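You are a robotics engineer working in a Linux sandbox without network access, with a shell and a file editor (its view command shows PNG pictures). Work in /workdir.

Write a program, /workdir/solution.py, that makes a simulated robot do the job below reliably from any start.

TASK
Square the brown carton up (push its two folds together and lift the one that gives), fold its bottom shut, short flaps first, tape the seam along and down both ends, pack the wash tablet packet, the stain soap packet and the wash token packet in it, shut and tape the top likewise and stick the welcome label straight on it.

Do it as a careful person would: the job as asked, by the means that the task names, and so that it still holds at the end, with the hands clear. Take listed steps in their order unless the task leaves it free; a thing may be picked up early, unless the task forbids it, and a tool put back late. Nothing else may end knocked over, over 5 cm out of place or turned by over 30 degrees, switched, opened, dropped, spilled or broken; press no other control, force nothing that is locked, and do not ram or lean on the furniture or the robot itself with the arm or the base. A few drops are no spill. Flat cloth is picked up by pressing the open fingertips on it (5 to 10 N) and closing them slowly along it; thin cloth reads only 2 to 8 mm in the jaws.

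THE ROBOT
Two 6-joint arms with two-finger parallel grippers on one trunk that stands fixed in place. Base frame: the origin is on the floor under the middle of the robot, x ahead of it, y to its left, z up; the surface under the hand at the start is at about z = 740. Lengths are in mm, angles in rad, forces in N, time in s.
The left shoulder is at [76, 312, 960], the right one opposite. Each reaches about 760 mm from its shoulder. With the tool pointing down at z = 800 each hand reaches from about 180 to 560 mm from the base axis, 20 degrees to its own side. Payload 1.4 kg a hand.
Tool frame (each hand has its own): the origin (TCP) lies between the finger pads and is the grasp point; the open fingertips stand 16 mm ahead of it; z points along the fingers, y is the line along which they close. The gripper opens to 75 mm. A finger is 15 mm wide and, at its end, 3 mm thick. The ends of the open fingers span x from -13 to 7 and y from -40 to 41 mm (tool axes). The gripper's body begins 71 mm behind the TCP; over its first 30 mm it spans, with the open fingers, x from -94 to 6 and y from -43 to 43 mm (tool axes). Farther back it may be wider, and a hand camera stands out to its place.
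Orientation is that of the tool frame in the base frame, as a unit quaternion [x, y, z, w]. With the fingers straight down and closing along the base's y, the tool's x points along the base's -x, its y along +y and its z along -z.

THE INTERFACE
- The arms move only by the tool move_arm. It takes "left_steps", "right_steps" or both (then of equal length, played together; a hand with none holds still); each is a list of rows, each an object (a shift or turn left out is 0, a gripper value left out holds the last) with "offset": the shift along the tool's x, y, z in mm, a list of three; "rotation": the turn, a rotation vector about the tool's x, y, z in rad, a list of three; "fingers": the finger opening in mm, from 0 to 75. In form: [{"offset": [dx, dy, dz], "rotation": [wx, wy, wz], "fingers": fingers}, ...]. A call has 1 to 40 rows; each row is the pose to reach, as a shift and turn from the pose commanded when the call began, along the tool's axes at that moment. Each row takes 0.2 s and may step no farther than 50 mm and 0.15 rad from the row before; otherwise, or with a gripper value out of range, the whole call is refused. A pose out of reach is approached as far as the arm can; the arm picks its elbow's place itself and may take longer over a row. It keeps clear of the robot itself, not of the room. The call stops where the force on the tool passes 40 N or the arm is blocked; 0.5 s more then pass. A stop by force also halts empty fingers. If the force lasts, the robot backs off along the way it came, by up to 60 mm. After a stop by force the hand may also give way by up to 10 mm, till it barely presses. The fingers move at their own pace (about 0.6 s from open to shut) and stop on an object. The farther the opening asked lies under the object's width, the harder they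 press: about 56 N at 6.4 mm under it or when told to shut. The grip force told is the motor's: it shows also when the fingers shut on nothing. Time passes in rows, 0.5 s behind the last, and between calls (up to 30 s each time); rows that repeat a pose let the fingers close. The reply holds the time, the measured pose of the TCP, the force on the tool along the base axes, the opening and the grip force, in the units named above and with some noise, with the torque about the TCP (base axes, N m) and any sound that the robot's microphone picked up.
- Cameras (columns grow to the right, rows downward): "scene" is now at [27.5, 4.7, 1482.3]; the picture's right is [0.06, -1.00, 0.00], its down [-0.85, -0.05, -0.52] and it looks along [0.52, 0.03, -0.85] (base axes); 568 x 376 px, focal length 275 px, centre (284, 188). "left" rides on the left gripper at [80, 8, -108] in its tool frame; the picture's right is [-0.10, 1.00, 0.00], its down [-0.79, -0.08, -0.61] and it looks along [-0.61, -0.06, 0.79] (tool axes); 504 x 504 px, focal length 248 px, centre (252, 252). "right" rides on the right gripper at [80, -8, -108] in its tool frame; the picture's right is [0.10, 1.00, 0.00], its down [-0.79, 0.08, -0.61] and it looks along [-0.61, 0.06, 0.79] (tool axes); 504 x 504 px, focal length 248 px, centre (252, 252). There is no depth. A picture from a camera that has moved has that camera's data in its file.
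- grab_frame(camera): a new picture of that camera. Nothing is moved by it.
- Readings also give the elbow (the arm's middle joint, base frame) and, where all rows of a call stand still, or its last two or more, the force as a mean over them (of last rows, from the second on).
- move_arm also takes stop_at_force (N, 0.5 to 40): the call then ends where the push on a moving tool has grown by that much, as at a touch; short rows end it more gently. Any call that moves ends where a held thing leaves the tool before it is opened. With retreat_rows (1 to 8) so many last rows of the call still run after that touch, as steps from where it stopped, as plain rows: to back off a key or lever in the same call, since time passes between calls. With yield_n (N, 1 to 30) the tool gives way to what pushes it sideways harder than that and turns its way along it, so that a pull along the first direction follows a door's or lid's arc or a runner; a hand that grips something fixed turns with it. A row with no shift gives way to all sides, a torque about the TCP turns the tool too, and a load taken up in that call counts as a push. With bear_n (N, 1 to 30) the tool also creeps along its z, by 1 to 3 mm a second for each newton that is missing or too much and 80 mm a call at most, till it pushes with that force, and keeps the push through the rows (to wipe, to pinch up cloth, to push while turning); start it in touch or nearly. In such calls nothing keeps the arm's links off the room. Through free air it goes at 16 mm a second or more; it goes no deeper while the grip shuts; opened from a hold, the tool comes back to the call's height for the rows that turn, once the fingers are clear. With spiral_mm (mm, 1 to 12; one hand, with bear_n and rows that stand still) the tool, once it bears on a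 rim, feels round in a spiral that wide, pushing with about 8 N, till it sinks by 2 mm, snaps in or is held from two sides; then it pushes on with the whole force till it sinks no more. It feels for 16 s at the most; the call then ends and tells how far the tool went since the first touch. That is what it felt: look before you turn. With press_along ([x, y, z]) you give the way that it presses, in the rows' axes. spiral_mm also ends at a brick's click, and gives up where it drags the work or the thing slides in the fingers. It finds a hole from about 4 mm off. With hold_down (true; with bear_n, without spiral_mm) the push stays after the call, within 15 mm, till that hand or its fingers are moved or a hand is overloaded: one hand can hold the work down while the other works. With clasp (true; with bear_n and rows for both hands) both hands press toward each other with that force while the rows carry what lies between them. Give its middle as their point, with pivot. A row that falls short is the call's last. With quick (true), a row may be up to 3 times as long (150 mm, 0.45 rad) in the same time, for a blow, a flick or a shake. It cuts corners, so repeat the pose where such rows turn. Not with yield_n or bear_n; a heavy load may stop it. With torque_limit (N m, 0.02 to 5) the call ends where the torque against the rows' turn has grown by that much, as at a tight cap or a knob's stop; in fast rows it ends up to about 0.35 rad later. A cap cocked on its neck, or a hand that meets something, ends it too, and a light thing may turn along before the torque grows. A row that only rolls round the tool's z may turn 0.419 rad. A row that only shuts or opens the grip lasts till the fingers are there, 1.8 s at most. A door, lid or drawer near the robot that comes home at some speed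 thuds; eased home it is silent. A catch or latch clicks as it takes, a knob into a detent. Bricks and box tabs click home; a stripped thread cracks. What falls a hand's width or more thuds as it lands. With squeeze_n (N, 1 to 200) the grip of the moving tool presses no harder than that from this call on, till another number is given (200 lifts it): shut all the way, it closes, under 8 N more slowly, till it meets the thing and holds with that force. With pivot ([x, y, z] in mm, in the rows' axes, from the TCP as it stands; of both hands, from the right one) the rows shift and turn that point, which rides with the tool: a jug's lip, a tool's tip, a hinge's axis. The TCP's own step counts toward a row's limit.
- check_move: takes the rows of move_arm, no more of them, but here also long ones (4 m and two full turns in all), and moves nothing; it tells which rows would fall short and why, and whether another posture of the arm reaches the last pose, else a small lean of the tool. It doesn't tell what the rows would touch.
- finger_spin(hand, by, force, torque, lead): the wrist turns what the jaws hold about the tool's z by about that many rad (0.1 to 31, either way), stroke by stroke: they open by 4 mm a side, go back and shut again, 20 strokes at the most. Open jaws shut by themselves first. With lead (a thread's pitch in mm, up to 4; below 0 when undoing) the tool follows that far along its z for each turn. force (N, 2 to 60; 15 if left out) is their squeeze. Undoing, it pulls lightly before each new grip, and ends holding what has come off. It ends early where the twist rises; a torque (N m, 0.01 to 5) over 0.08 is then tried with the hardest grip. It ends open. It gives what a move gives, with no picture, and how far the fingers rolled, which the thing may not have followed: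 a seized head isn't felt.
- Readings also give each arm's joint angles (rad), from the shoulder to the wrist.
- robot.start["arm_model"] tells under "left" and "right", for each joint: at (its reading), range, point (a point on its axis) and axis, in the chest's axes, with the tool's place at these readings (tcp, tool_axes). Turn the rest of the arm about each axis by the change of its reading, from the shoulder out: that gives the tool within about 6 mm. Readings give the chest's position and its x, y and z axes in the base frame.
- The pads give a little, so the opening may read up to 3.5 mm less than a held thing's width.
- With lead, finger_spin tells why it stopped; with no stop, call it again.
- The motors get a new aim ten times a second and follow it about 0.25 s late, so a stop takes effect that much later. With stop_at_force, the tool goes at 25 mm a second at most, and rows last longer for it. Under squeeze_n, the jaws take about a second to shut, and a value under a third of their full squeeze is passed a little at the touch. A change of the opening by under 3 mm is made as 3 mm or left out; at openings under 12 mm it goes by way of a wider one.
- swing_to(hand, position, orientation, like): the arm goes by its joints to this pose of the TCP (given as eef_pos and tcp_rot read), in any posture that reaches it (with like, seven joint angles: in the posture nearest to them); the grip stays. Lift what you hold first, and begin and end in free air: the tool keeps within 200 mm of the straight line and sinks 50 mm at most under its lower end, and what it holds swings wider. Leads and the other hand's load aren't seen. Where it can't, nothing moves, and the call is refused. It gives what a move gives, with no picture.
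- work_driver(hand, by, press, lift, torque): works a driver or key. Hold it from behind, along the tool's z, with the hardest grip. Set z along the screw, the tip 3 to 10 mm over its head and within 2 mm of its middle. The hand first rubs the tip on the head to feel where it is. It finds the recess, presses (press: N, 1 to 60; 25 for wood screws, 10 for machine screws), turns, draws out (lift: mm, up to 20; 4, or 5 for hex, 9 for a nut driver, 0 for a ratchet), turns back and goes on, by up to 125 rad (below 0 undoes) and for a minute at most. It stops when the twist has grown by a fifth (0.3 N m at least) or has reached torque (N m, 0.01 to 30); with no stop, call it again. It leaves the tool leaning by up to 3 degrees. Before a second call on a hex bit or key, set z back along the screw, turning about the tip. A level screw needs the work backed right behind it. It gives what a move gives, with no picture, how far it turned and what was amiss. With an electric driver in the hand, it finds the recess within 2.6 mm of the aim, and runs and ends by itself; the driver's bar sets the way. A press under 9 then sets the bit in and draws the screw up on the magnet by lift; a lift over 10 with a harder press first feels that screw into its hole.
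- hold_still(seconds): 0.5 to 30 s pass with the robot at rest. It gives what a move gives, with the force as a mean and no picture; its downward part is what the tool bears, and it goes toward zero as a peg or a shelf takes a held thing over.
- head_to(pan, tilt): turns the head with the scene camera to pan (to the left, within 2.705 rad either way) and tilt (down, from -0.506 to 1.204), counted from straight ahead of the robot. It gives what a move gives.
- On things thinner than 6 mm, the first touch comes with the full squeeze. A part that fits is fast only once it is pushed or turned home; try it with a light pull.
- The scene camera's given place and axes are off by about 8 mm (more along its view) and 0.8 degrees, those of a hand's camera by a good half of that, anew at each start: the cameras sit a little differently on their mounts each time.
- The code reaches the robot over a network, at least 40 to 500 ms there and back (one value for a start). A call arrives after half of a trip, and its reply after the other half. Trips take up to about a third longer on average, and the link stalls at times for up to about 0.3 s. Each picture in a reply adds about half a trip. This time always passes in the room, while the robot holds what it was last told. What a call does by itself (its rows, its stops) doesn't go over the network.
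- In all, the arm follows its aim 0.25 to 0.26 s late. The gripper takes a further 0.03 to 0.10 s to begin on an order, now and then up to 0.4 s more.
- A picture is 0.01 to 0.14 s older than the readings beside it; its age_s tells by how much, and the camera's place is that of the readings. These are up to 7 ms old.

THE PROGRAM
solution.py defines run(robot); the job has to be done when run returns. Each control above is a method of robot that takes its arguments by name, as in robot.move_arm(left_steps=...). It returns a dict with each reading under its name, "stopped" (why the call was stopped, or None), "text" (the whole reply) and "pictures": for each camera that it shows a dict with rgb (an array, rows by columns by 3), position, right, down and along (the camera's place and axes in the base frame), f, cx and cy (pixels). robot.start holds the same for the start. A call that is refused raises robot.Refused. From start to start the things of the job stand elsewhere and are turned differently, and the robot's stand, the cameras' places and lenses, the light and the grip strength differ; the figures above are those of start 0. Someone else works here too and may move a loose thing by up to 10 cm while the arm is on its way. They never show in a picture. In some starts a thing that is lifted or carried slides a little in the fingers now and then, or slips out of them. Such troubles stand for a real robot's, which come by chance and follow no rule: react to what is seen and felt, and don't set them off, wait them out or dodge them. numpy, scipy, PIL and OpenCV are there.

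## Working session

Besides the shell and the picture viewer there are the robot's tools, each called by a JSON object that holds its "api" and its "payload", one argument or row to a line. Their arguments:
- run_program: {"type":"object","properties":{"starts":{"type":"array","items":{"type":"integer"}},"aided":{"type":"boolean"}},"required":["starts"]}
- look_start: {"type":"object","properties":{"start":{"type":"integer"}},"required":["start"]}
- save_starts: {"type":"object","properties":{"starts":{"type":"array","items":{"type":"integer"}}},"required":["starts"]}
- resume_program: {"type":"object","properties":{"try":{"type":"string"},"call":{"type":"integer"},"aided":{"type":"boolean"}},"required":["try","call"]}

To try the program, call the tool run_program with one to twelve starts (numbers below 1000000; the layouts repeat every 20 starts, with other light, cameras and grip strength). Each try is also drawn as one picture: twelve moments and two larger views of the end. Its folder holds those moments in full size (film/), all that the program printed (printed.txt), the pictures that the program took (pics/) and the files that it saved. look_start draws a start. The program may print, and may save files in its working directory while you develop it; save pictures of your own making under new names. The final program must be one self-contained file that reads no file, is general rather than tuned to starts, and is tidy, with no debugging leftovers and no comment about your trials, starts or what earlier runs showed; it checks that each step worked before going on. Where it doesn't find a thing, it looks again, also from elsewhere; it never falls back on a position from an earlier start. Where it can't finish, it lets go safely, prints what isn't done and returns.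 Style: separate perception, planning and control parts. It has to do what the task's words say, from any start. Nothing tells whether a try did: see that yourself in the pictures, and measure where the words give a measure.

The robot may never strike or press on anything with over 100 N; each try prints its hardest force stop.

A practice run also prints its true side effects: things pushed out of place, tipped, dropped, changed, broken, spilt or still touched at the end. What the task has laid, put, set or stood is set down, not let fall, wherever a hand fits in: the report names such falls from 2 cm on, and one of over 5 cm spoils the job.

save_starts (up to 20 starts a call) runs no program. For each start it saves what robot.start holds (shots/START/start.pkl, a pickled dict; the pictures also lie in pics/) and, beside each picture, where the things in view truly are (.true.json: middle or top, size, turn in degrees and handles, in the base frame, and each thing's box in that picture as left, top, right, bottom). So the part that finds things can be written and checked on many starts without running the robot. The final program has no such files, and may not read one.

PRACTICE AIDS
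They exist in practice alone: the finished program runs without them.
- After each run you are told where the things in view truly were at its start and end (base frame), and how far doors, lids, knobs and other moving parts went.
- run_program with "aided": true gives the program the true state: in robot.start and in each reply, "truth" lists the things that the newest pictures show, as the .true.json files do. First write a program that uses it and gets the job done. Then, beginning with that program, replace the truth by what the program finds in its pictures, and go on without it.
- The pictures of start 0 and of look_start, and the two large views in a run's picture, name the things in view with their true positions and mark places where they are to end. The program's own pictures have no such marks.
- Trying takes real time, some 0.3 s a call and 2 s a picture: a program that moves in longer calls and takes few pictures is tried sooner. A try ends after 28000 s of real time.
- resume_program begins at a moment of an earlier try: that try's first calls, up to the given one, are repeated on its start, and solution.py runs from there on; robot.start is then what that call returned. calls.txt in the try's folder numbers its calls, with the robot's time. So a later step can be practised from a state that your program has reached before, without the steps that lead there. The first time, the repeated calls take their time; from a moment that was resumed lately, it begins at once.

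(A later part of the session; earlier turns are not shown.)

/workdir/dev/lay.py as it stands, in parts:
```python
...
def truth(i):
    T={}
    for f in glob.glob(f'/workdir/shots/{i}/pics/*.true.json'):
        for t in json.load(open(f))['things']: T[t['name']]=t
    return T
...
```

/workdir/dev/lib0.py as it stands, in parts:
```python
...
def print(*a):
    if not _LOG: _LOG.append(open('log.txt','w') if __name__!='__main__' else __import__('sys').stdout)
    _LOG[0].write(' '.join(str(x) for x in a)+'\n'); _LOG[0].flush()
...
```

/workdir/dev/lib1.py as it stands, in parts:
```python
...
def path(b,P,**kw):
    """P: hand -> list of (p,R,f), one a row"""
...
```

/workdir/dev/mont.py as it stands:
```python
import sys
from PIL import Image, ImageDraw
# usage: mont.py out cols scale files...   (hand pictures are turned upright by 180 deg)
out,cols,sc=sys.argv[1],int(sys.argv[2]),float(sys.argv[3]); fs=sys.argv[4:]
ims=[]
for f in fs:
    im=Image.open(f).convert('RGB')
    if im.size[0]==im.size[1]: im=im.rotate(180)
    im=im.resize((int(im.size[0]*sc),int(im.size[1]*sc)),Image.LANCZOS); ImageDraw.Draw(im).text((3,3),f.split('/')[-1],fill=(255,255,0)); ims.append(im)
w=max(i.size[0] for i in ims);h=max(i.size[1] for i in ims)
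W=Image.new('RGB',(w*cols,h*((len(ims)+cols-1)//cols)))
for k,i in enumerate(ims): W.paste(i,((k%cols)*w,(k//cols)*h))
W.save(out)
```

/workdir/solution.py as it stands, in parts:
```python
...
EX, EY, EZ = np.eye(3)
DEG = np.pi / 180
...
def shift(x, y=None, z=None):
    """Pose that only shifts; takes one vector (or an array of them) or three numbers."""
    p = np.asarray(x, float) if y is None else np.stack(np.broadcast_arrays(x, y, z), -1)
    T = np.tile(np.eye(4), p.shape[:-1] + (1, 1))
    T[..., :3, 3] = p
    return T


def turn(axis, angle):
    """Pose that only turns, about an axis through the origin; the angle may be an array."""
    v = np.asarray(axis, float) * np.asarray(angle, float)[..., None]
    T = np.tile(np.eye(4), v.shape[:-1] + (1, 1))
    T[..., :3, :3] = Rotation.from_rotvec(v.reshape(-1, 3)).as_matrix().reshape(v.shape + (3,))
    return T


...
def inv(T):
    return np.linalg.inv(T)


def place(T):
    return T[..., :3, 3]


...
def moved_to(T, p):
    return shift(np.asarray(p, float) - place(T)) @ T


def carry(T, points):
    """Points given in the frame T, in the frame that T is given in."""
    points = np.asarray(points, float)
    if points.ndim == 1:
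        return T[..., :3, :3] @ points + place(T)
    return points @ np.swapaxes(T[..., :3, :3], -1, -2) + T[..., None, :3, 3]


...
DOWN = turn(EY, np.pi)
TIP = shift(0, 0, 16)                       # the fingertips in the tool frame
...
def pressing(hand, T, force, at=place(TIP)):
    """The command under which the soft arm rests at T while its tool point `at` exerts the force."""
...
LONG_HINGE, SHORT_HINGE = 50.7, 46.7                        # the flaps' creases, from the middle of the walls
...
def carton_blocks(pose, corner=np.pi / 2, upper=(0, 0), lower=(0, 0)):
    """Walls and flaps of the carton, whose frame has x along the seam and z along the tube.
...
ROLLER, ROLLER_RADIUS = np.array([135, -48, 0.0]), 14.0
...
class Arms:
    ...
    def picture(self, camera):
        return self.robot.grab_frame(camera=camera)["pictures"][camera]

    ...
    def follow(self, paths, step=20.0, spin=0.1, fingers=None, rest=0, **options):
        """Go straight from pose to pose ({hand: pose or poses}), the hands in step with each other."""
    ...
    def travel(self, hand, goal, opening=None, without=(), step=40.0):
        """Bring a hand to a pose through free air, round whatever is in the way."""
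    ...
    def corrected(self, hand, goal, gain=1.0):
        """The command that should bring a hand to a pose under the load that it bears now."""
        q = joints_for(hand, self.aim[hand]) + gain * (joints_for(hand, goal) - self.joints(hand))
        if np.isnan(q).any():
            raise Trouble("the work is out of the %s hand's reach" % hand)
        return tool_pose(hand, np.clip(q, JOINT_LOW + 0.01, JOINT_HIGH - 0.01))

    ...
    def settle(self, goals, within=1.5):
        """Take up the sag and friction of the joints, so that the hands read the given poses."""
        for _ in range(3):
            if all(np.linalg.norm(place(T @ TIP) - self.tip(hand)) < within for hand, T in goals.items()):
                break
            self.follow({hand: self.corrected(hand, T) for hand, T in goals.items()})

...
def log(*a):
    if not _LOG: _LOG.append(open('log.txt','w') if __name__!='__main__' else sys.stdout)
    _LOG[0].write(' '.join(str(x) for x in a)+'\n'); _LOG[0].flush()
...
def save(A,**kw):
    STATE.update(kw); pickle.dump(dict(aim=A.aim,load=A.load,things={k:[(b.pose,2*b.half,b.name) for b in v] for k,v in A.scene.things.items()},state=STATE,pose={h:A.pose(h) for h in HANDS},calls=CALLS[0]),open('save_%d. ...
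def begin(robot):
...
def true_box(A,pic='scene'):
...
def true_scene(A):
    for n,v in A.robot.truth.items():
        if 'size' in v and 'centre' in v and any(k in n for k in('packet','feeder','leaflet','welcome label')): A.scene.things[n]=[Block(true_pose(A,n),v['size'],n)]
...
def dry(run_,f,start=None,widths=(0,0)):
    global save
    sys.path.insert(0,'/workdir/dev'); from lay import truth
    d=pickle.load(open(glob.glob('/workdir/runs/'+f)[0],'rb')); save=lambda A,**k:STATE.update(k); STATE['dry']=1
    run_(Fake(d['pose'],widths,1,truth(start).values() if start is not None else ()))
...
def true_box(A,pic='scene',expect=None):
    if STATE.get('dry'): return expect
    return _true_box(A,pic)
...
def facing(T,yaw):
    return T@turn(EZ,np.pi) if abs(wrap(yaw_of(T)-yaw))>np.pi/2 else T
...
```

```bash
cd /workdir; cat src/e_planning.py src/f_control.py
```

```text
# ======================================================================================================================
# Planning
# ======================================================================================================================

ROBOT_BLOCKS = [Block(shift(0, 0, 880), (290, 900, 40), "robot")] + [
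    Block(shift(60, y, 950), (120, 120, 140), "robot") for y in (-300, 300)]
TABLE_BLOCK = Block(shift(700, 0, TABLE - 50), (1100, 2000, 100), "table")


class Scene:
    """What the arms must keep off: lists of blocks by the name of the thing."""

    def __init__(self):
        self.things = {"table": [TABLE_BLOCK], "robot": ROBOT_BLOCKS}

    def blocks(self, without=()):
        return [b for name, blocks in self.things.items() if name not in without for b in blocks]


def clearance(balls, blocks, other=None):
    """Least distance from each set of balls to the blocks and to the other balls."""
    least = np.full(balls.shape[:-2], 200.0)
    low, high = balls[..., :3].reshape(-1, 3).min(0) - 100, balls[..., :3].reshape(-1, 3).max(0) + 100
    for block in blocks:
        corners = block.corners()
        if (corners.max(0) > low).all() and (corners.min(0) < high).all():
            least = np.minimum(least, (block.distance(balls[..., :3]) - balls[..., 3]).min(-1))
    if other is not None:
        least = np.minimum(least, ball_gap(balls, other))
    return least


def ball_gap(a, b):
    p, q = a[..., :3], b[..., :3]
    d2 = (p ** 2).sum(-1)[..., :, None] + (q ** 2).sum(-1)[..., None, :] - 2 * p @ np.swapaxes(q, -1, -2)
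    return (np.sqrt(np.maximum(d2, 0)) - a[..., :, None, 3] - b[..., None, :, 3]).min((-1, -2))


def orientations(axis, cone, step=10 * DEG, rolls=24):
    """Tool orientations whose z lies within a cone round an axis, and the angle of each from that axis."""
    base = frame(np.zeros(3), axis, EX if abs(unit(axis)[0]) < 0.9 else EY)
    found, tilts = [], []
    for tilt in np.arange(0, cone + 1e-6, step):
        for way in np.linspace(0, 2 * np.pi, max(1, int(2 * np.pi * np.sin(tilt) / step)), endpoint=False):
            found.append(base @ turn((np.cos(way), np.sin(way), 0), tilt) @ turn(EZ, np.arange(rolls) * 2 * np.pi / rolls))
            tilts += [tilt] * rolls
    return np.concatenate(found), np.array(tilts)


def choose(hand, paths, cost, tool_balls, blocks, other=None, room=15.0, keep=1):
    """Of candidate paths (candidates x poses), the one that is cheap, well within reach and clear of the blocks.

    Returns its index, its joint margin and its clearance; with keep > 1, a list of the best.
    """
    q = joints_for(hand, paths)
    margin = joint_margin(q).min(1)
    if q.shape[1] > 1:
        margin[np.nan_to_num(np.abs(np.diff(q, axis=1))).max((1, 2)) > 1.6] = -3
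    bound = np.where(margin > 0.02, np.minimum(margin / 0.35, 1) - cost, -np.inf)
    order = np.argsort(-bound)[:np.isfinite(bound).sum()]
    scored = []
    for i in range(0, len(order), 32):
        batch = order[i:i + 32]
        if len(scored) >= keep and scored[keep - 1][0] >= bound[batch[0]]:
            break
        gap = clearance(arm_balls(hand, q[batch], tool_balls), blocks, other).min(1)
        score = bound[batch] - 2 * np.maximum(0, 1 - gap / room) ** 2 - 3 * (gap < 0)
        scored = sorted(scored + list(zip(score, batch, margin[batch], gap)), reverse=True)[:keep]
    if not scored:
        raise Trouble("the %s hand has no posture for the step" % hand)
    return scored[0][1:] if keep == 1 else [s[1:] for s in scored]


def route(hand, start, goal, tool_balls, blocks, other, room=22.0):
    """Postures from start to goal between which straight joint moves keep clear."""
    ends = arm_balls(hand, np.array([start, goal]), tool_balls)
    end_gaps = clearance(ends, blocks, other)

    def free(a, b):
        q = np.linspace(a, b, int(np.abs(b - a).max() / 0.035) + 2)
        balls = arm_balls(hand, q, tool_balls)
        away = np.linalg.norm(balls[:, None, :, :3] - ends[..., :3], axis=-1).max(-1)
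        need = np.minimum(room, (np.minimum(end_gaps, room) - 3 + 0.12 * away).min(1))
        return (clearance(balls, blocks, other) >= need).all() and (q[:, 2] > FOREARM_BEND + 0.15).all()

    def shortened(way):
        kept, i = [way[0]], 0
        while i < len(way) - 1:
            i = next(j for j in range(len(way) - 1, i, -1) if j == i + 1 or free(way[i], way[j]))
            kept.append(way[i])
        return kept

    def escapes(q):
        T = tool_pose(hand, q)
        tries = [shift(0, 0, up) @ T @ shift(0, 0, -back) for up, back in
                 ((60, 0), (0, 50), (60, 50), (130, 0), (130, 70), (220, 60), (0, 120))]
        return [e for e in joints_for(hand, np.array(tries)) if joint_margin(e) > 0.02 and free(q, e)]

    if free(start, goal):
        return [start, goal]
    trees = [[[q]] + [[q, e] for e in escapes(q)] for q in (start, goal)]
    for a, b in sorted(itertools.product(*trees), key=lambda ab: np.abs(np.diff(ab[0] + ab[1][::-1], axis=0)).sum()):
        if free(a[-1], b[-1]):
            return shortened(a + b[::-1])
    rng = np.random.default_rng(0)
    for n in range(500):
        grow, meet = trees[n % 2], trees[1 - n % 2]
        aim = np.clip(start + (goal - start) * rng.random() + rng.normal(size=6) * (0.25 + n / 800) - [0, 0.15, 0.1, 0, 0, 0],
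                      JOINT_LOW + 0.1, JOINT_HIGH - 0.1)
        near = min(grow, key=lambda way: np.linalg.norm(way[-1] - aim))
        aim = near[-1] + (aim - near[-1]) * min(1, 0.6 / np.linalg.norm(aim - near[-1]))
        if free(near[-1], aim):
            grow.append(near + [aim])
            far = min(meet, key=lambda way: np.linalg.norm(way[-1] - aim))
            if free(aim, far[-1]):
                way = grow[-1] + far[::-1]
                return shortened(way[::-1] if n % 2 else way)
    raise Trouble("the %s arm finds no free way" % hand)


# ======================================================================================================================
# Control
# ======================================================================================================================


class Arms:
    """Moves the two arms and keeps track of what they have been told."""

    def __init__(self, robot, scene):
        self.robot, self.scene, self.reply = robot, scene, robot.start
        self.aim = {hand: self.pose(hand) for hand in HANDS}
        self.load = {hand: np.zeros((0, 4)) for hand in HANDS}      # what each hand holds, as balls in its tool frame
        self.halted = None

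    def pose(self, hand):
        T = shift(self.reply[hand + "_eef_pos"])
        T[:3, :3] = Rotation.from_quat(self.reply[hand + "_tcp_rot"]).as_matrix()
        return T

    def tip(self, hand):
        return place(self.pose(hand) @ TIP)

    def joints(self, hand):
        return np.delete(self.reply[hand + "_joint angles"], 2)

    def width(self, hand):
        return self.reply[hand + "_width"]

    def tool_balls(self, hand, opening=None):
        return np.r_[hand_balls(hand, self.width(hand) if opening is None else opening), self.load[hand]]

    def balls(self, hand):
        return arm_balls(hand, self.joints(hand), self.tool_balls(hand))

    def picture(self, camera):
        return self.robot.grab_frame(camera=camera)["pictures"][camera]

    def play(self, rows, fingers=None, **options):
        """Send rows of poses ({hand: poses}, of equal length). False if the robot halted on the way.

        `fingers` gives for a hand an opening, or a first and a last one.
        """
        count = len(next(iter(rows.values())))
        for first in range(0, count, 40):
            steps = {}
            for hand, poses in rows.items():
                relative = inv(self.aim[hand]) @ poses[first:first + 40]
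                steps[hand + "_steps"] = [dict(offset=p.tolist(), rotation=w.tolist())
                                          for p, w in zip(place(relative), rotvec(relative))]
                if fingers and hand in fingers:
                    ramp = np.linspace(*np.broadcast_to(fingers[hand], 2), count + 1)[1 + first:]
                    for row, opening in zip(steps[hand + "_steps"], ramp):
                        row["fingers"] = float(opening)
            self.reply = self.robot.move_arm(**steps, **options)
            self.halted = self.reply["stopped"] or next((key for key in self.reply if "out of reach" in key), None)
            if self.halted:
                self.aim = {hand: self.pose(hand) for hand in HANDS}
                return False
            self.aim.update({hand: poses[first:first + 40][-1] for hand, poses in rows.items()})
        return True

    def follow(self, paths, step=20.0, spin=0.1, fingers=None, rest=0, **options):
        """Go straight from pose to pose ({hand: pose or poses}), the hands in step with each other."""
        paths = {hand: np.r_[self.aim[hand][None], np.reshape(path, (-1, 4, 4))] for hand, path in paths.items()}
        gaps = [gap_between(path[:-1], path[1:]) for path in paths.values()]
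        time = np.r_[0, np.cumsum(np.max([np.maximum(d / step, a / spin) for d, a in gaps], 0) + 1e-6)]
        corners = np.r_[0, np.flatnonzero(np.diff(time) > 1) + 1, np.flatnonzero(np.diff(time) > 1), len(time) - 1]
        corners = np.unique(corners)
        ticks = np.concatenate([np.linspace(time[a], time[b], int(np.ceil(time[b] - time[a])) + 1)[1:]
                                for a, b in zip(corners, corners[1:])] + [[time[-1]] * rest])
        at = np.interp(ticks, time, np.arange(len(time)))
        leg = np.minimum(at.astype(int), len(time) - 2)
        rows = {hand: np.array([blend(path[i], path[i + 1], u) for i, u in zip(leg, at - leg)])
                for hand, path in paths.items()}
        return self.play(rows, fingers, **options)

    def grip(self, hand, opening, **options):
        self.play({hand: self.aim[hand][None]}, {hand: opening}, **options)
        return self.width(hand)

    def travel(self, hand, goal, opening=None, without=(), step=40.0):
        """Bring a hand to a pose through free air, round whatever is in the way."""
        q = joints_for(hand, goal)
        if joint_margin(q) < -0.02:
            raise Trouble("a place is out of the %s hand's reach" % hand)
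        balls = self.tool_balls(hand)
        if opening is not None:
            balls = np.r_[balls, finger_balls(opening)]
        way = route(hand, self.joints(hand), q, balls, self.scene.blocks(without), self.balls(OTHER[hand]))
        postures = np.concatenate([np.linspace(a, b, int(np.abs(b - a).max() / 0.05) + 2)[1:] for a, b in zip(way, way[1:])])
        fingers = None if opening is None else {hand: opening}
        if not self.follow({hand: tool_pose(hand, postures)}, step, 0.14 * step / 40, fingers):
            raise Trouble("the %s arm was stopped on its way: %s" % (hand, self.halted))

    def corrected(self, hand, goal, gain=1.0):
        """The command that should bring a hand to a pose under the load that it bears now."""
        q = joints_for(hand, self.aim[hand]) + gain * (joints_for(hand, goal) - self.joints(hand))
        if np.isnan(q).any():
            raise Trouble("the work is out of the %s hand's reach" % hand)
        return tool_pose(hand, np.clip(q, JOINT_LOW + 0.01, JOINT_HIGH - 0.01))

    def lag(self, hand):
        return np.linalg.norm(place(self.aim[hand] @ TIP) - self.tip(hand))

    def settle(self, goals, within=1.5):
        """Take up the sag and friction of the joints, so that the hands read the given poses."""
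        for _ in range(3):
            if all(np.linalg.norm(place(T @ TIP) - self.tip(hand)) < within for hand, T in goals.items()):
                break
            self.follow({hand: self.corrected(hand, T) for hand, T in goals.items()})

    def trace(self, paths, hold=None, stride=12.0, limit=75.0, point=place(TIP), watch=None):
        """Make the hands keep to their paths against a load, each step starting from where they have truly got.

        Hands in `hold` are kept at a pose meanwhile. Returns the way that is left when the load stops them.
        """
        dense = {hand: np.concatenate([blend(a, b, np.linspace(0, 1, 20)) for a, b in zip(path, path[1:])])
                 for hand, path in paths.items()}
        spots = {hand: carry(path, point) for hand, path in dense.items()}
        way = np.r_[0, np.cumsum(np.max([np.linalg.norm(np.diff(p, axis=0), axis=1) for p in spots.values()], 0))]
        done = 0.0
        for _ in range(int(way[-1] / stride) * 2 + 8):
            window = np.flatnonzero((way >= done - stride) & (way <= done + 3 * stride))
            done = min(way[window[np.linalg.norm(p[window] - carry(self.pose(hand), point), axis=1).argmin()]]
                       for hand, p in spots.items())
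            if done > way[-1] - 3 or max(self.lag(hand) for hand in paths) > limit:
                break
            ahead = np.searchsorted(way, min(done + stride, way[-1]) - 1e-6)
            goals = {hand: path[ahead] for hand, path in dense.items()} | (hold or {})
            self.follow({hand: self.corrected(hand, T) for hand, T in goals.items()}, step=7)
            if watch:
                watch()
        return way[-1] - done
```

```bash
cd /workdir/dev; cat dbg.py y0.py; echo ------; diff y0.py x5.py; cat mk.sh r.sh last.sh
```

```text
# ---------------- development aids ----------------
import pickle,glob,sys,os
np.set_printoptions(precision=1,suppress=True,linewidth=200)
_LOG=[]
def log(*a):
    if not _LOG: _LOG.append(open('log.txt','w') if __name__!='__main__' else sys.stdout)
    _LOG[0].write(' '.join(str(x) for x in a)+'\n'); _LOG[0].flush()
REC=[]; STATE={}
_play=Arms.play
def play(s,rows,fingers=None,**o):
    ok=_play(s,rows,fingers,**o); CALLS[0]+=0
    for h in rows:
        log('   #%d t%.0f'%(CALLS[0],s.reply['time']),h[0],s.tip(h).round().astype(int),'lag',(s.tip(h)-place(rows[h][-1]@TIP)).round().astype(int),'F',np.round(s.reply[h+'_ft_force']).astype(int),'w',s.width(h),'m%.2f'%joint_margin(s.joints(h)),s.halted or '',*[v for k,v in s.reply.items() if 'sound' in k or 'heard' in k])
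    return ok
Arms.play=play
CALLS=[0]
class Spy:
    def __init__(s,robot): s._r=robot; s.start=robot.start; s.Refused=robot.Refused; s.truth={}; s.last=robot.start; s.take(robot.start)
    def take(s,r):
        s.truth={t['name'].replace('brown carton ','').replace('brown ',''):t for t in r.get('truth',[])}; s.last=r
    def __getattr__(s,n):
        f=getattr(s._r,n)
        def g(**k):
            r=f(**k); CALLS[0]+=1; s.take(r); return r
        return g
def save(A,**kw):
    STATE.update(kw); pickle.dump(dict(aim=A.aim,load=A.load,things={k:[(b.pose,2*b.half,b.name) for b in v] for k,v in A.scene.things.items()},state=STATE,pose={h:A.pose(h) for h in HANDS},calls=CALLS[0]),open('save_%d.pkl'%CALLS[0],'wb')); log('SAVED at call',CALLS[0],os.path.basename(os.getcwd()))
def begin(robot):
    robot=Spy(robot); A=Arms(robot,Scene())
    if robot.start['time']>0:
        for f in sorted(glob.glob('/workdir/runs/*/save_*.pkl'))[::-1]:
            d=pickle.load(open(f,'rb'))
            if all(gap_between(d['pose'][h],A.pose(h))[0]<1.5 for h in HANDS):
                A.aim,A.load,A.scene.things=d['aim'],d['load'],{k:[Block(*b) for b in v] for k,v in d['things'].items()}; STATE.update(d['state']); CALLS[0]=d['calls']; log('resumed',f); break
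        else: log('NO SAVE FOUND'); CALLS[0]=int(os.environ.get('C0',STATE.get('c0',0)))
    return A
def true_box(A,pic='scene'):
    if pic: A.picture(pic)
    t=A.robot.truth; Wd=STATE.get('W',90)
    for n,k in(('left wall',0),('right wall',0),('back wall',1)):
        if n in t: Wd=180-t[n]['now'] if k else t[n]['now']; break
    STATE['W']=Wd; fl={n:v['now'] for n,v in t.items() if 'flap' in n}
    c,s=75*np.cos(np.radians(Wd)),75*np.sin(np.radians(Wd)); K=np.array([[-110-c,s,0],[110-c,s,0],[110+c,-s,0],[-110+c,-s,0]]); a_=[];b_=[]
    for i,w in enumerate(['front','right','back','left']):
        a,b=K[i],K[(i+1)%4]; n=np.cross(EZ,unit(b-a)); m=(a+b)/2+1.5*n; h=46.7 if i%2 else 50.7
        k='carton' if i==0 else w+' wall'
        if k in t: a_.append(m); b_.append(t[k]['centre'])
        for e,en in((1,'top'),(-1,'bottom')):
            k=f'{w} {en} flap'
            if k in t:
                an=np.radians(fl[k]); pv=m+e*h*EZ; a_+=[pv,pv+38.2*(e*EZ*np.cos(an)-n*np.sin(an))]; b_+=[t[k]['pivot'],t[k]['centre']]
    if len(a_)<4: log('BOX ?'); return None
    a_=np.array(a_);b_=np.array(b_); R=Rotation.align_vectors(b_-b_.mean(0),a_-a_.mean(0))[0].as_matrix(); T=shift(b_.mean(0)-R@a_.mean(0)); T[:3,:3]=R
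    log('BOX',place(T),'yaw %.1f'%(yaw_of(T)/DEG),'Z',np.round(R[:,2]*100),'W %.0f'%Wd,' '.join('%s=%.0f'%(''.join(w[0] for w in n.split()[:2]).upper(),a) for n,a in sorted(fl.items()) if abs(a)>1),
        {k:(v.get('centre'),v.get('size')) for k,v in t.items() if 'tape' in k and 'gun' not in k} or '')
    return T
def true_pose(A,name):
    v=A.robot.truth[name]; return flat_pose(*v['centre'],v['yaw']*DEG)
def true_scene(A):
    for n,v in A.robot.truth.items():
        if 'size' in v and 'centre' in v and any(k in n for k in('packet','feeder','leaflet','welcome label')): A.scene.things[n]=[Block(true_pose(A,n),v['size'],n)]
class Fake:
    """kinematic stand-in for dry runs"""
    class Refused(Exception): pass
    def __init__(s,poses=None,widths=(0,0),time=0,truth=()):
        s.P=dict(poses); s.w=dict(zip(HANDS,widths)); s.t=time; s.truth=list(truth); s.start=s.reply()
    def reply(s):
        r=dict(time=s.t,stopped=None,text='',truth=s.truth,pictures={c:None for c in('scene','left','right')})
        for h in HANDS:
            r.update({h+'_eef_pos':place(s.P[h]),h+'_tcp_rot':Rotation.from_matrix(s.P[h][:3,:3]).as_quat(),h+'_width':s.w[h],h+'_ft_force':np.zeros(3),h+'_finger_force':0,h+'_joint angles':np.insert(joints_for(h,s.P[h]),2,0)})
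        return r
    def move_arm(s,**k):
        for h in HANDS:
            rows=k.get(h+'_steps'); 
            if not rows: continue
            P=np.array([s.P[h]]+[s.P[h]@shift(r['offset'])@turn(r['rotation'],1.) for r in rows]); d,a=gap_between(P[:-1],P[1:])
            assert d.max()<=50 and a.max()<=.15,(d.max(),a.max())
            m=reach_margin(h,P[1:]).min()
            if m<0: log('   !! margin',h,m,joints_for(h,P[1:])[reach_margin(h,P[1:]).argmin()].round(2).tolist())
            s.P[h]=P[-1]; s.w[h]=rows[-1].get('fingers',s.w[h]); n=len(rows)
        s.t+=.2*n+.6; return s.reply()
    def grab_frame(s,camera): return s.reply()
    def hold_still(s,seconds): return s.reply()
    def head_to(s,**k): return s.reply()
def dry(run_,f,start=None,widths=(0,0)):
    global save
    sys.path.insert(0,'/workdir/dev'); from lay import truth
    d=pickle.load(open(glob.glob('/workdir/runs/'+f)[0],'rb')); save=lambda A,**k:STATE.update(k); STATE['dry']=1
    run_(Fake(d['pose'],widths,1,truth(start).values() if start is not None else ()))
_true_box=true_box
def true_box(A,pic='scene',expect=None):
    if STATE.get('dry'): return expect
    return _true_box(A,pic)
def upright(T):
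    if T[2,2]<0: T=T@turn(EX,np.pi)
    return flat_pose(*place(T),yaw_of(T))
def facing(T,yaw):
    return T@turn(EZ,np.pi) if abs(wrap(yaw_of(T)-yaw))>np.pi/2 else T
def turn_by_flap(A,hand,box,goal,side):
    way=blend(box,goal,np.linspace(0,1,7))
    G=np.array([shift(x,side*76.5,LONG_HINGE+FLAP-12)@turn(EY,t)@DOWN@turn(EZ,r) for x in(0,) for t in np.arange(-60,61,10)*DEG for r in(0,np.pi)])
    P=way[None]@G[:,None]
    i,m,c=choose(hand,P,0.3*(1+G[:,2,2]),hand_balls(hand,30),A.scene.blocks(['carton']),A.balls(OTHER[hand])); log('turn',i,m,c)
    A.travel(hand,shift(0,0,50)@P[i,0],50); A.follow({hand:P[i,0]},12); A.settle({hand:P[i,0]}); A.grip(hand,0)
    A.follow({hand:shift(0,0,3)@P[i]},12,.08); A.settle({hand:P[i,-1]}); A.grip(hand,50); A.follow({hand:shift(0,0,50)@P[i,-1]})
def flap_touch(box,s,a,r,lean,F=0,roll=0):
    a=a*DEG; hand='left' if s>0 else 'right'
    T=box@shift(0,s*76.5,LONG_HINGE)@turn(EX,s*a)@shift(0,s*4.5,r)
    R=moved_to(box@turn(EX,-s*lean*DEG)@DOWN,place(T))@inv(TIP)
    return pressing(hand,R,-s*F*T[:3,1])
def gun_grip(beta,rev,x=-50): return frame([x,-18,-6],np.array([np.sin(beta*DEG),0,-np.cos(beta*DEG)]),rev*EX)
def gun_blocks(G): return [b.carried(G) for b in GUN_BLOCKS]
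def take_gun(A,G,grip):
    T=G@grip; A.scene.things['gun']=gun_blocks(G)
    A.travel('right',shift(0,0,70)@T,60); A.follow({'right':T},12); A.settle({'right':T}); A.grip('right',0,squeeze_n=200)
    del A.scene.things['gun']; A.load['right']=carry_balls(inv(grip),GUN_BALLS)
def put_gun(A,G,grip):
    T=G@grip; A.follow({'right':shift(0,0,12)@T},10); A.settle({'right':shift(0,0,12)@T}); A.follow({'right':shift(0,0,-16)@A.aim['right']},4); A.follow({'right':T},4); A.grip('right',60); A.load['right']=np.zeros((0,4))
    A.follow({'right':shift(0,0,80)@T}); A.scene.things['gun']=gun_blocks(G)
def true_gun(A,expect,pic='scene'):
    if STATE.get('dry'): return expect
    A.picture(pic)
    if 'red tape gun' not in A.robot.truth: A.picture('right')
    g=A.robot.truth['red tape gun']; log('GUN',g['centre'],g['yaw'],g['tilt']); return true_pose(A,'red tape gun')
def flap_push(box,s,a,r,lean,N=0,D=0,half=76.5,hinge=LONG_HINGE,off=4.):
    hand='left' if s>0 else 'right'
    T=box@shift(0,s*half,hinge)@turn(EX,s*a*DEG)@shift(0,s*off,r)
    R=moved_to(box@turn(EX,-s*lean*DEG)@turn(EY,-10*DEG)@DOWN,place(T))@inv(TIP)
    return pressing(hand,R,-s*N*T[:3,1]-D*T[:3,2])
def fold_one(A,box,s,half=76.5,hinge=LONG_HINGE,out=15):
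    hand='left' if s>0 else 'right'; other=OTHER[hand]
    back=lambda gap:moved_to(box@turn(EX,s*50*DEG)@turn(EY,-10*DEG)@DOWN,carry(box,[0,-s*(half+3+gap),hinge-12]))@inv(TIP)
    push=lambda y,z,lean:moved_to(box@turn(EY,-out*DEG)@turn(EX,-s*lean*DEG)@DOWN@turn(EZ,s*np.pi/2),carry(box,[0,s*(half+y),hinge+z]))@inv(TIP)
    A.travel(other,back(28),0); A.travel(hand,push(65,55,5),0); A.follow({hand:push(40,52,5),other:back(3)},10)
    K=[(40,52,5),(-8,52,5),(-27,48,8),(-42,37,14),(-51,20,18),(-53,0,20)]
    log('left',A.trace({hand:[push(*k) for k in K]},{other:back(0)},watch=lambda:true_box(A,None)))
    A.follow({other:back(30),hand:push(-53,4,20)},8)
    A.follow({hand:[push(*k) for k in((-50,25,20),(-32,55,20),(-5,85,20))]},10)
------
40a41,51
> def run(robot):
>     A=begin(robot); box=STATE['box']; true_scene(A)
>     fold_one(A,shift(0,5,0)@box,1); box=facing(upright(true_box(A,expect=box)),0); A.scene.things['carton']=carton_blocks(box,upper=(0,90*DEG))[:2*3]+carton_blocks(box,upper=(0,90*DEG))[6:]
>     A.scene.things['carton'][1]=carton_blocks(box,upper=(48*DEG,90*DEG))[1]
>     fold_one(A,shift(0,5,0)@box,-1)
>     box=facing(upright(true_box(A,expect=box)),0); A.scene.things['carton']=carton_blocks(box,upper=(48*DEG,90*DEG))
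>     A.travel('left',shift(330,380,1020)@turn(EY,-.5)@DOWN,0); save(A,box=box)
>     G0=flat_pose(504,-388,769,-2*DEG); G1=flat_pose(400,-410,769,-95*DEG)
>     g=gun_grip(15,-1); take_gun(A,G0,g); A.follow({'right':shift(0,0,50)@G0@g},10); A.travel('right',shift(0,0,50)@G1@g,step=20); put_gun(A,G1,g)
>     G1=true_gun(A,G1); g=gun_grip(0,1); take_gun(A,G1,g); A.follow({'right':shift(0,0,100)@G1@g},10); true_gun(A,G1); save(A,grip=g)
> if __name__=='__main__': dry(run,'034*/save_102.pkl',8)
#!/bin/bash
cat /workdir/src/[a-y]_*.py /workdir/dev/dbg.py /workdir/dev/$1 > /workdir/solution.py; cd /workdir; python3 -m py_compile solution.py
#!/bin/bash
R=$(ls -d /workdir/runs/* | tail -1); grep -E "${1:-RES|TRUTH|!!}" $R/log.txt | cut -c1-${2:-200}; cp $R/film.png /tmp/f.png
#!/bin/bash
# last.sh "left:-1 scene:-2 ..." [cols] [scale]: montage of pictures of the latest run
R=$(ls -d /workdir/runs/* | tail -1); F=""
for s in $1; do c=${s%%:*}; i=${s##*:}; F="$F $(python3 -c "import glob;f=sorted(glob.glob('$R/pics/*_$c.png'),key=lambda s:int(s.split('/')[-1].split('_')[0]));print(f[$i])")"; done
python3 /workdir/dev/mont.py /tmp/a.png ${2:-3} ${3:-1} $F
```

```bash
cd /workdir; ls runs/040_start8 runs/040_start8/film runs/040_start8/pics; tail -5 runs/040_start8/log.txt; python3 - <<'E'
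import sys; sys.path.insert(0,'/workdir/dev')
from lay import truth
for k,v in truth(8).items(): print(k,v)
E
```

```text
runs/040_start8:
calls.txt
film
film.png
log.txt
pics
printed.txt
save_149.pkl
save_173.pkl
solution.py

runs/040_start8/film:
00_171s.png
01_180s.png
02_190s.png
03_201s.png
04_210s.png
05_222s.png
06_243s.png
07_257s.png
08_271s.png
09_274s.png
10_288s.png
11_288s.png

runs/040_start8/pics:
162_scene.json
162_scene.png
185_scene.json
185_scene.png
205_scene.json
205_scene.png
212_scene.json
212_scene.png
   #170 t283 r [ 385 -361  746] lag [1 3 3] F [-2  1 -1] w 59.8 m0.52 
   #171 t285 r [ 385 -360  746] lag [1 3 3] F [-2  0  1] w 21.8 m0.52 
   #172 t288 r [ 377 -352  838] lag [-8  9 -9] F [-1 -1 -4] w 21.8 m0.53 
GUN [391.0, -404.0, 857.0] -95.0 3
SAVED at call 173 040_start8
brown carton {'name': 'brown carton', 'centre': [476.0, 97.0, 742.0], 'size': [220.0, 101.0, 4.0], 'yaw': -90.0, 'tilt': 0, 'foot_top_z': [740.0, 743.0], 'box': [78, 213, 201, 270]}
wash tablet packet {'name': 'wash tablet packet', 'centre': [575.0, 414.0, 758.0], 'size': [88.0, 54.0, 36.0], 'yaw': -31.0, 'tilt': 0, 'foot_top_z': [740.0, 776.0], 'box': [297, 258, 358, 309]}
brown carton inside {'name': 'brown carton inside', 'top': [431.0, 97.0, 818.0], 'size': [208.0, 138.0], 'yaw': -90.0}
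stain soap packet {'name': 'stain soap packet', 'centre': [348.0, 355.0, 755.0], 'size': [84.0, 50.0, 30.0], 'yaw': 94.0, 'tilt': 0, 'foot_top_z': [740.0, 770.0], 'box': [247, 115, 325, 178]}
wash token packet {'name': 'wash token packet', 'centre': [683.0, 122.0, 755.0], 'size': [62.0, 34.0, 30.0], 'yaw': -36.0, 'tilt': 0, 'foot_top_z': [740.0, 770.0]}
welcome label {'name': 'welcome label', 'centre': [590.0, -235.0, 815.0], 'size': [76.0, 114.0, 0.0], 'yaw': -90.0, 'tilt': 0, 'foot_top_z': [814.0, 816.0]}
brown carton back bottom flap {'name': 'brown carton back bottom flap', 'centre': [387.0, -53.0, 751.0], 'handles': [[357.0, -88.0, 751.0]], 'moves': 'turns', 'axis': [0.0, -1.0, 0.0], 'pivot': [425.0, -53.0, 751.0], 'now': 0.0, 'shut_open': [90.0, 0.0], 'box': [0, 177, 78, 239]}
brown carton left bottom flap {'name': 'brown carton left bottom flap', 'centre': [391.0, 132.0, 748.0], 'handles': [[361.0, 108.0, 749.0]], 'moves': 'turns', 'axis': [0.0, -1.0, 0.03], 'pivot': [429.0, 132.0, 748.0], 'now': 0.0, 'shut_open': [90.0, 0.0], 'box': [53, 164, 182, 232]}
brown carton left wall {'name': 'brown carton left wall', 'centre': [476.0, 132.0, 748.0], 'moves': 'turns', 'axis': [-1.0, 0.0, 0.0], 'pivot': [476.0, 57.0, 749.0], 'now': 2.0, 'shut_open': [90.0, 0.0], 'box': [82, 217, 200, 280]}
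brown carton front bottom flap {'name': 'brown carton front bottom flap', 'centre': [387.0, 97.0, 742.0], 'handles': [[357.0, 133.0, 742.0]], 'moves': 'turns', 'axis': [0.0, 1.0, 0.0], 'pivot': [425.0, 97.0, 742.0], 'now': 0.0, 'shut_open': [90.0, 0.0], 'box': [4, 160, 182, 227]}
brown carton back wall {'name': 'brown carton back wall', 'centre': [476.0, -53.0, 751.0], 'moves': 'turns', 'axis': [-1.0, 0.0, 0.0], 'pivot': [475.0, -163.0, 749.0], 'now': 178.0, 'shut_open': [90.0, 0.0], 'box': [0, 228, 112, 294]}
brown carton left top flap {'name': 'brown carton left top flap', 'centre': [561.0, 132.0, 748.0], 'handles': [[591.0, 132.0, 748.0]], 'moves': 'turns', 'axis': [0.0, 1.0, -0.03], 'pivot': [523.0, 132.0, 748.0], 'now': 0.0, 'shut_open': [90.0, 0.0], 'box': [112, 269, 207, 306]}
brown carton front top flap {'name': 'brown carton front top flap', 'centre': [565.0, 97.0, 742.0], 'handles': [[594.0, 97.0, 742.0]], 'moves': 'turns', 'axis': [0.0, -1.0, 0.0], 'pivot': [526.0, 97.0, 742.0], 'now': 0.0, 'shut_open': [90.0, 0.0], 'box': [111, 270, 208, 307]}
brown carton back top flap {'name': 'brown carton back top flap', 'centre': [564.0, -53.0, 751.0], 'handles': [[594.0, -53.0, 751.0]], 'moves': 'turns', 'axis': [0.0, 1.0, 0.0], 'pivot': [526.0, -53.0, 751.0], 'now': 0.0, 'shut_open': [90.0, 0.0], 'box': [0, 283, 125, 324]}
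```

View /workdir/runs/040_start8/film.png

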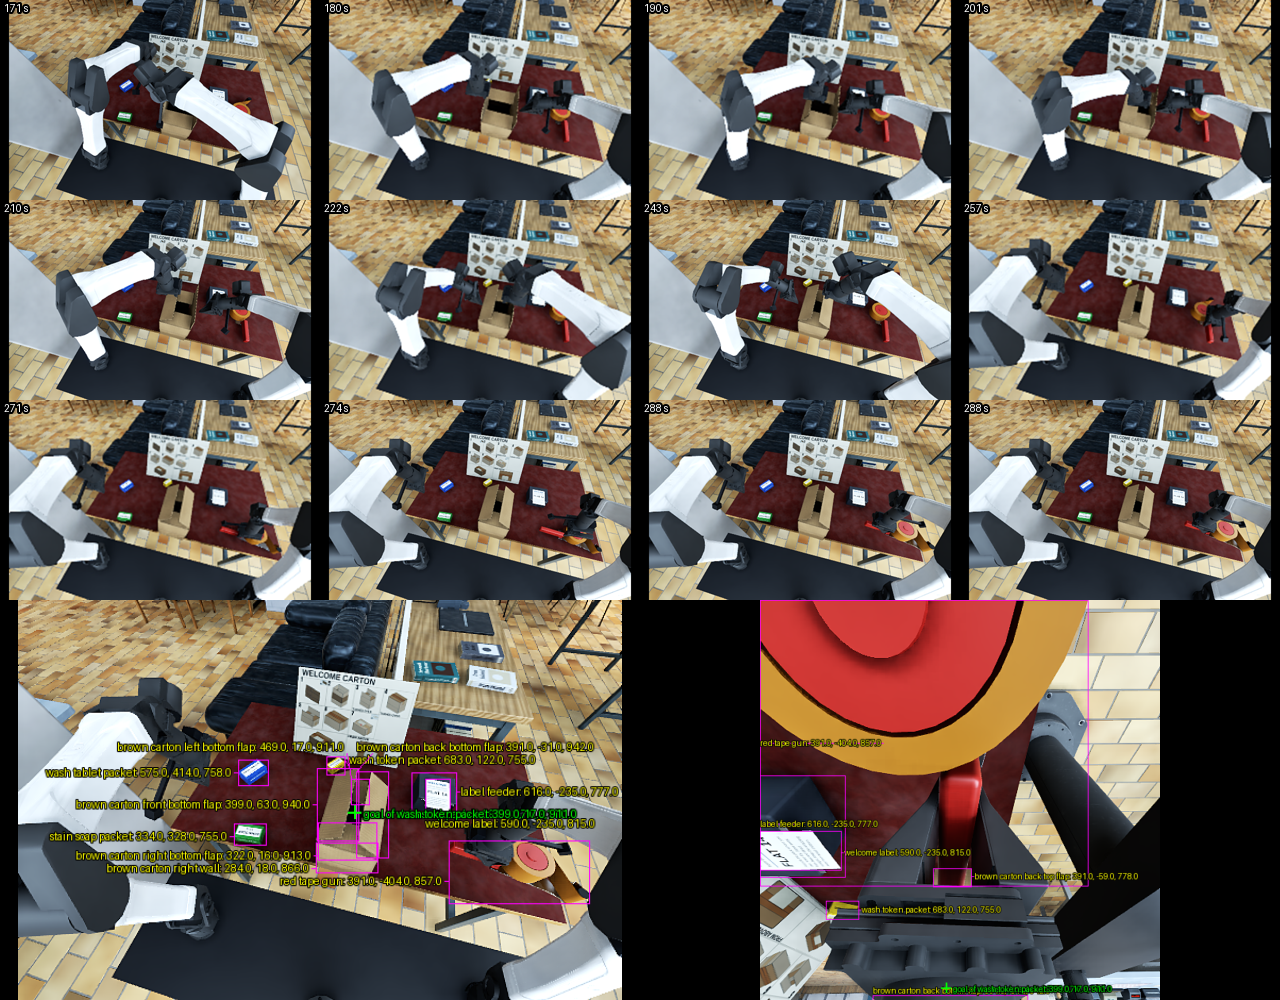

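```bash
cd /workdir; ls runs/003_start3/pics runs/004_start3/pics runs/005_start5/pics | tr '\n' ' '; ls /tmp/*.png
```

```text
runs/003_start3/pics: 000_left.json 000_left.png 000_right.json 000_right.png 000_scene.json 000_scene.png 003_right.json 003_right.png 005_right.json 005_right.png 007_right.json 007_right.png 010_right.json 010_right.png 012_right.json 012_right.png 014_right.json 014_right.png 016_left.json 016_left.png 019_left.json 019_left.png 021_left.json 021_left.png 024_scene.json 024_scene.png  runs/004_start3/pics: 000_left.json 000_left.png 000_right.json 000_right.png 000_scene.json 000_scene.png 004_right.json 004_right.png 006_right.json 006_right.png 009_right.json 009_right.png 012_left.json 012_left.png 014_left.json 014_left.png  runs/005_start5/pics: 000_left.json 000_left.png 000_right.json 000_right.png 000_scene.json 000_scene.png 001_scene.json 001_scene.png 014_scene.json 014_scene.png 015_left.json 015_left.png 016_right.json 016_right.png 024_left.json 024_left.png 025_right.json 025_right.png 027_scene.json 027_scene.png 029_scene.json 029_scene.png 031_scene.json 031_scene.png 033_scene.json 033_scene.png 035_scene.json 035_scene.png 037_scene.json 037_scene.png 039_scene.json 039_scene.png 041_scene.json 041_scene.png 043_scene.json 043_scene.png 044_left.json 044_left.png 045_right.json 045_right.png 048_scene.json 048_scene.png 050_scene.json 050_scene.png /tmp/a.png
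/tmp/b.png
/tmp/f.png
/tmp/m0.png
/tmp/m1.png
```

```bash
cd /workdir; python3 dev/mont.py /tmp/a.png 3 1 runs/003_start3/pics/00{3,5,7}_right.png runs/004_start3/pics/00{4,6,9}_right.png;  python3 dev/mont.py /tmp/b.png 3 1 runs/003_start3/pics/01{0,2,4}_right.png runs/003_start3/pics/021_left.png runs/004_start3/pics/01{2,4}_left.png
```

```text
(no output)
```

View /tmp/a.png

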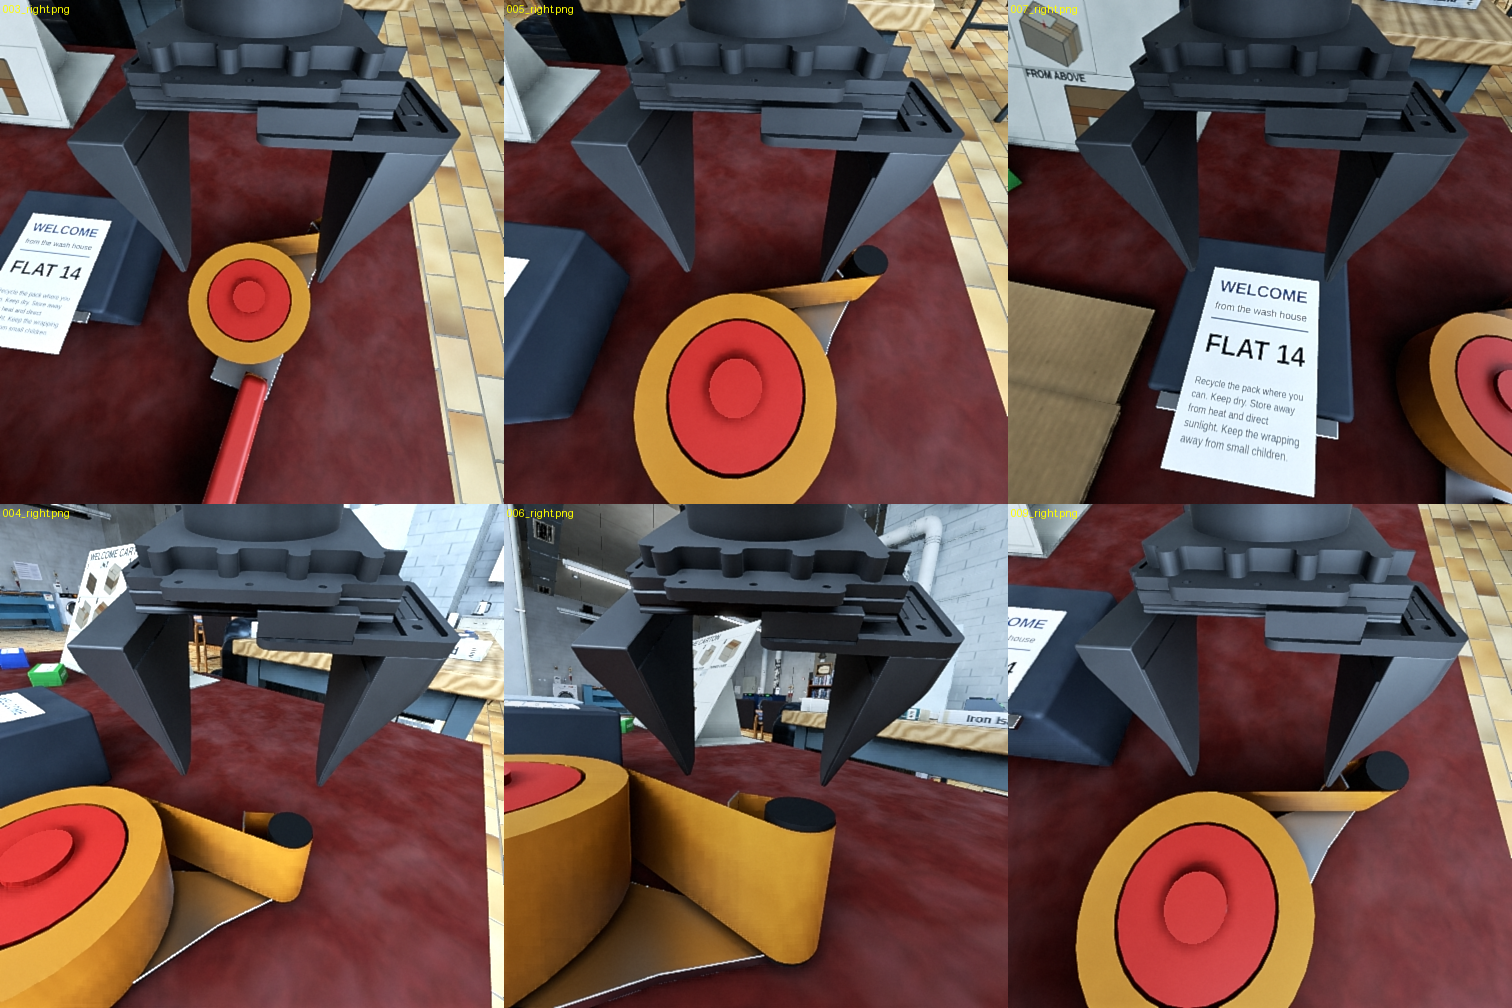

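View /tmp/b.png

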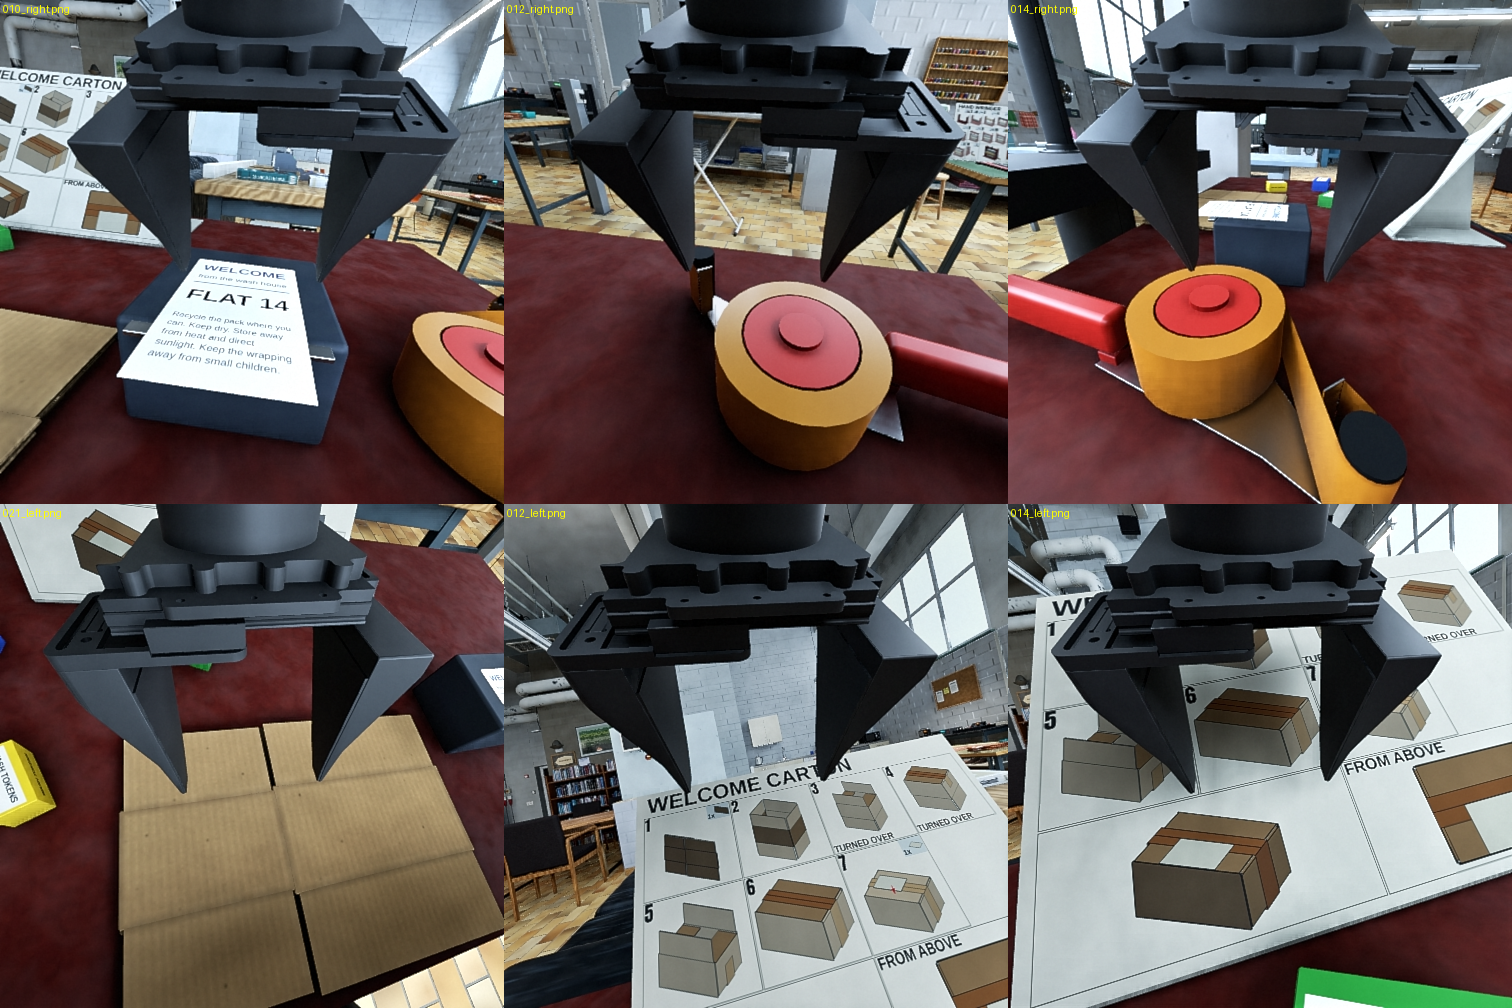

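```bash
cd /workdir/dev; cat >> y0.py <<'E'
def lane_gun(lane,s,z,phi,y=0):
    """roller middle at (s,y,z) of the lane frame (x travel, origin on the top at its middle)"""
    p=phi*DEG; R=np.eye(4); R[:3,:3]=np.array([[-np.cos(p),0,-np.sin(p)],[-np.sin(p),0,np.cos(p)],[0,1,0]]).T
    return lane@shift(s,y,z)@R@shift(-ROLLER)
def gun_tool(lane,s,z,phi,grip,Fs=0,Fz=0,y=0):
    T=lane_gun(lane,s,z,phi,y)@grip
    return pressing('right',T,lane[:3,:3]@[Fs,0,Fz],carry(inv(grip),ROLLER))
def show_tape(A,pic=None):
    if pic: A.picture(pic)
    if STATE.get('dry'): return
    for k,v in A.robot.truth.items():
        if 'tape' in k or 'strip' in k: log('   T',k,{a:b for a,b in v.items() if a not in('name','box')})
E
cp y0.py x6.py; cat >> x6.py <<'E'
def run(robot):
    A=begin(robot); box=STATE['box']; grip=STATE['grip']; true_scene(A)
    lane=facing(box,np.pi)@shift(0,0,LONG_HINGE+1.5)
    hold=lambda z,F=0:pressing('left',moved_to(lane@turn(EY,20*DEG)@turn(EZ,np.pi)@DOWN,carry(lane,[80,0,z]))@inv(TIP),[0,0,-F])
    A.travel('left',hold(75),70); A.settle({'left':hold(75)}); A.picture('left')
    A.follow({'left':hold(35)},8); true_box(A,None)
    A.follow({'left':hold(15,8)},6,fingers={'left':(70,50)}); true_box(A,None)
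    A.follow({'left':hold(0,12)},6); true_box(A,'left')
    for i in range(2): A.follow({'left':A.corrected('left',hold(-1),.7)},4); true_box(A,None)
    A.scene.things['carton']=carton_blocks(box,upper=(90*DEG,90*DEG))
    T=gun_tool(lane,-160,30,90,grip); A.travel('right',T,step=25); A.settle({'right':T}); log('want',place(T@inv(grip))); show_tape(A,'left'); show_tape(A,'scene')
    save(A,lane=lane)
if __name__=='__main__': dry(run,'040*/save_173.pkl',8,(0,22))
E
./mk.sh x6.py; cd /tmp; python3 /workdir/solution.py
```

```text
resumed /workdir/runs/040_start8/save_173.pkl
   #174 t4 l [317  18 993] lag [1 0 0] F [0 0 0] w 70.0 m0.28 
   #176 t5 l [317  18 953] lag [1 0 0] F [0 0 0] w 70.0 m0.45 
   #177 t8 l [305  29 912] lag [1 0 0] F [0 0 0] w 50.0 m0.50 
   #178 t9 l [298  35 888] lag [1 0 0] F [0 0 0] w 50.0 m0.55 
   #179 t11 l [310  23 908] lag [1 0 0] F [0 0 0] w 50.0 m0.57 
   #180 t12 l [314  20 915] lag [1 0 0] F [0 0 0] w 50.0 m0.58 
   #181 t18 r [ 588   29 1138] lag [ 2 -7  4] F [0 0 0] w 22 m0.17 
   #182 t19 r [ 580   34 1133] lag [ 2 -6  5] F [0 0 0] w 22 m0.14 
   #183 t20 r [ 585   36 1133] lag [ 2 -6  5] F [0 0 0] w 22 m0.12 
want [ 603.4   13.7 1083.6]
```

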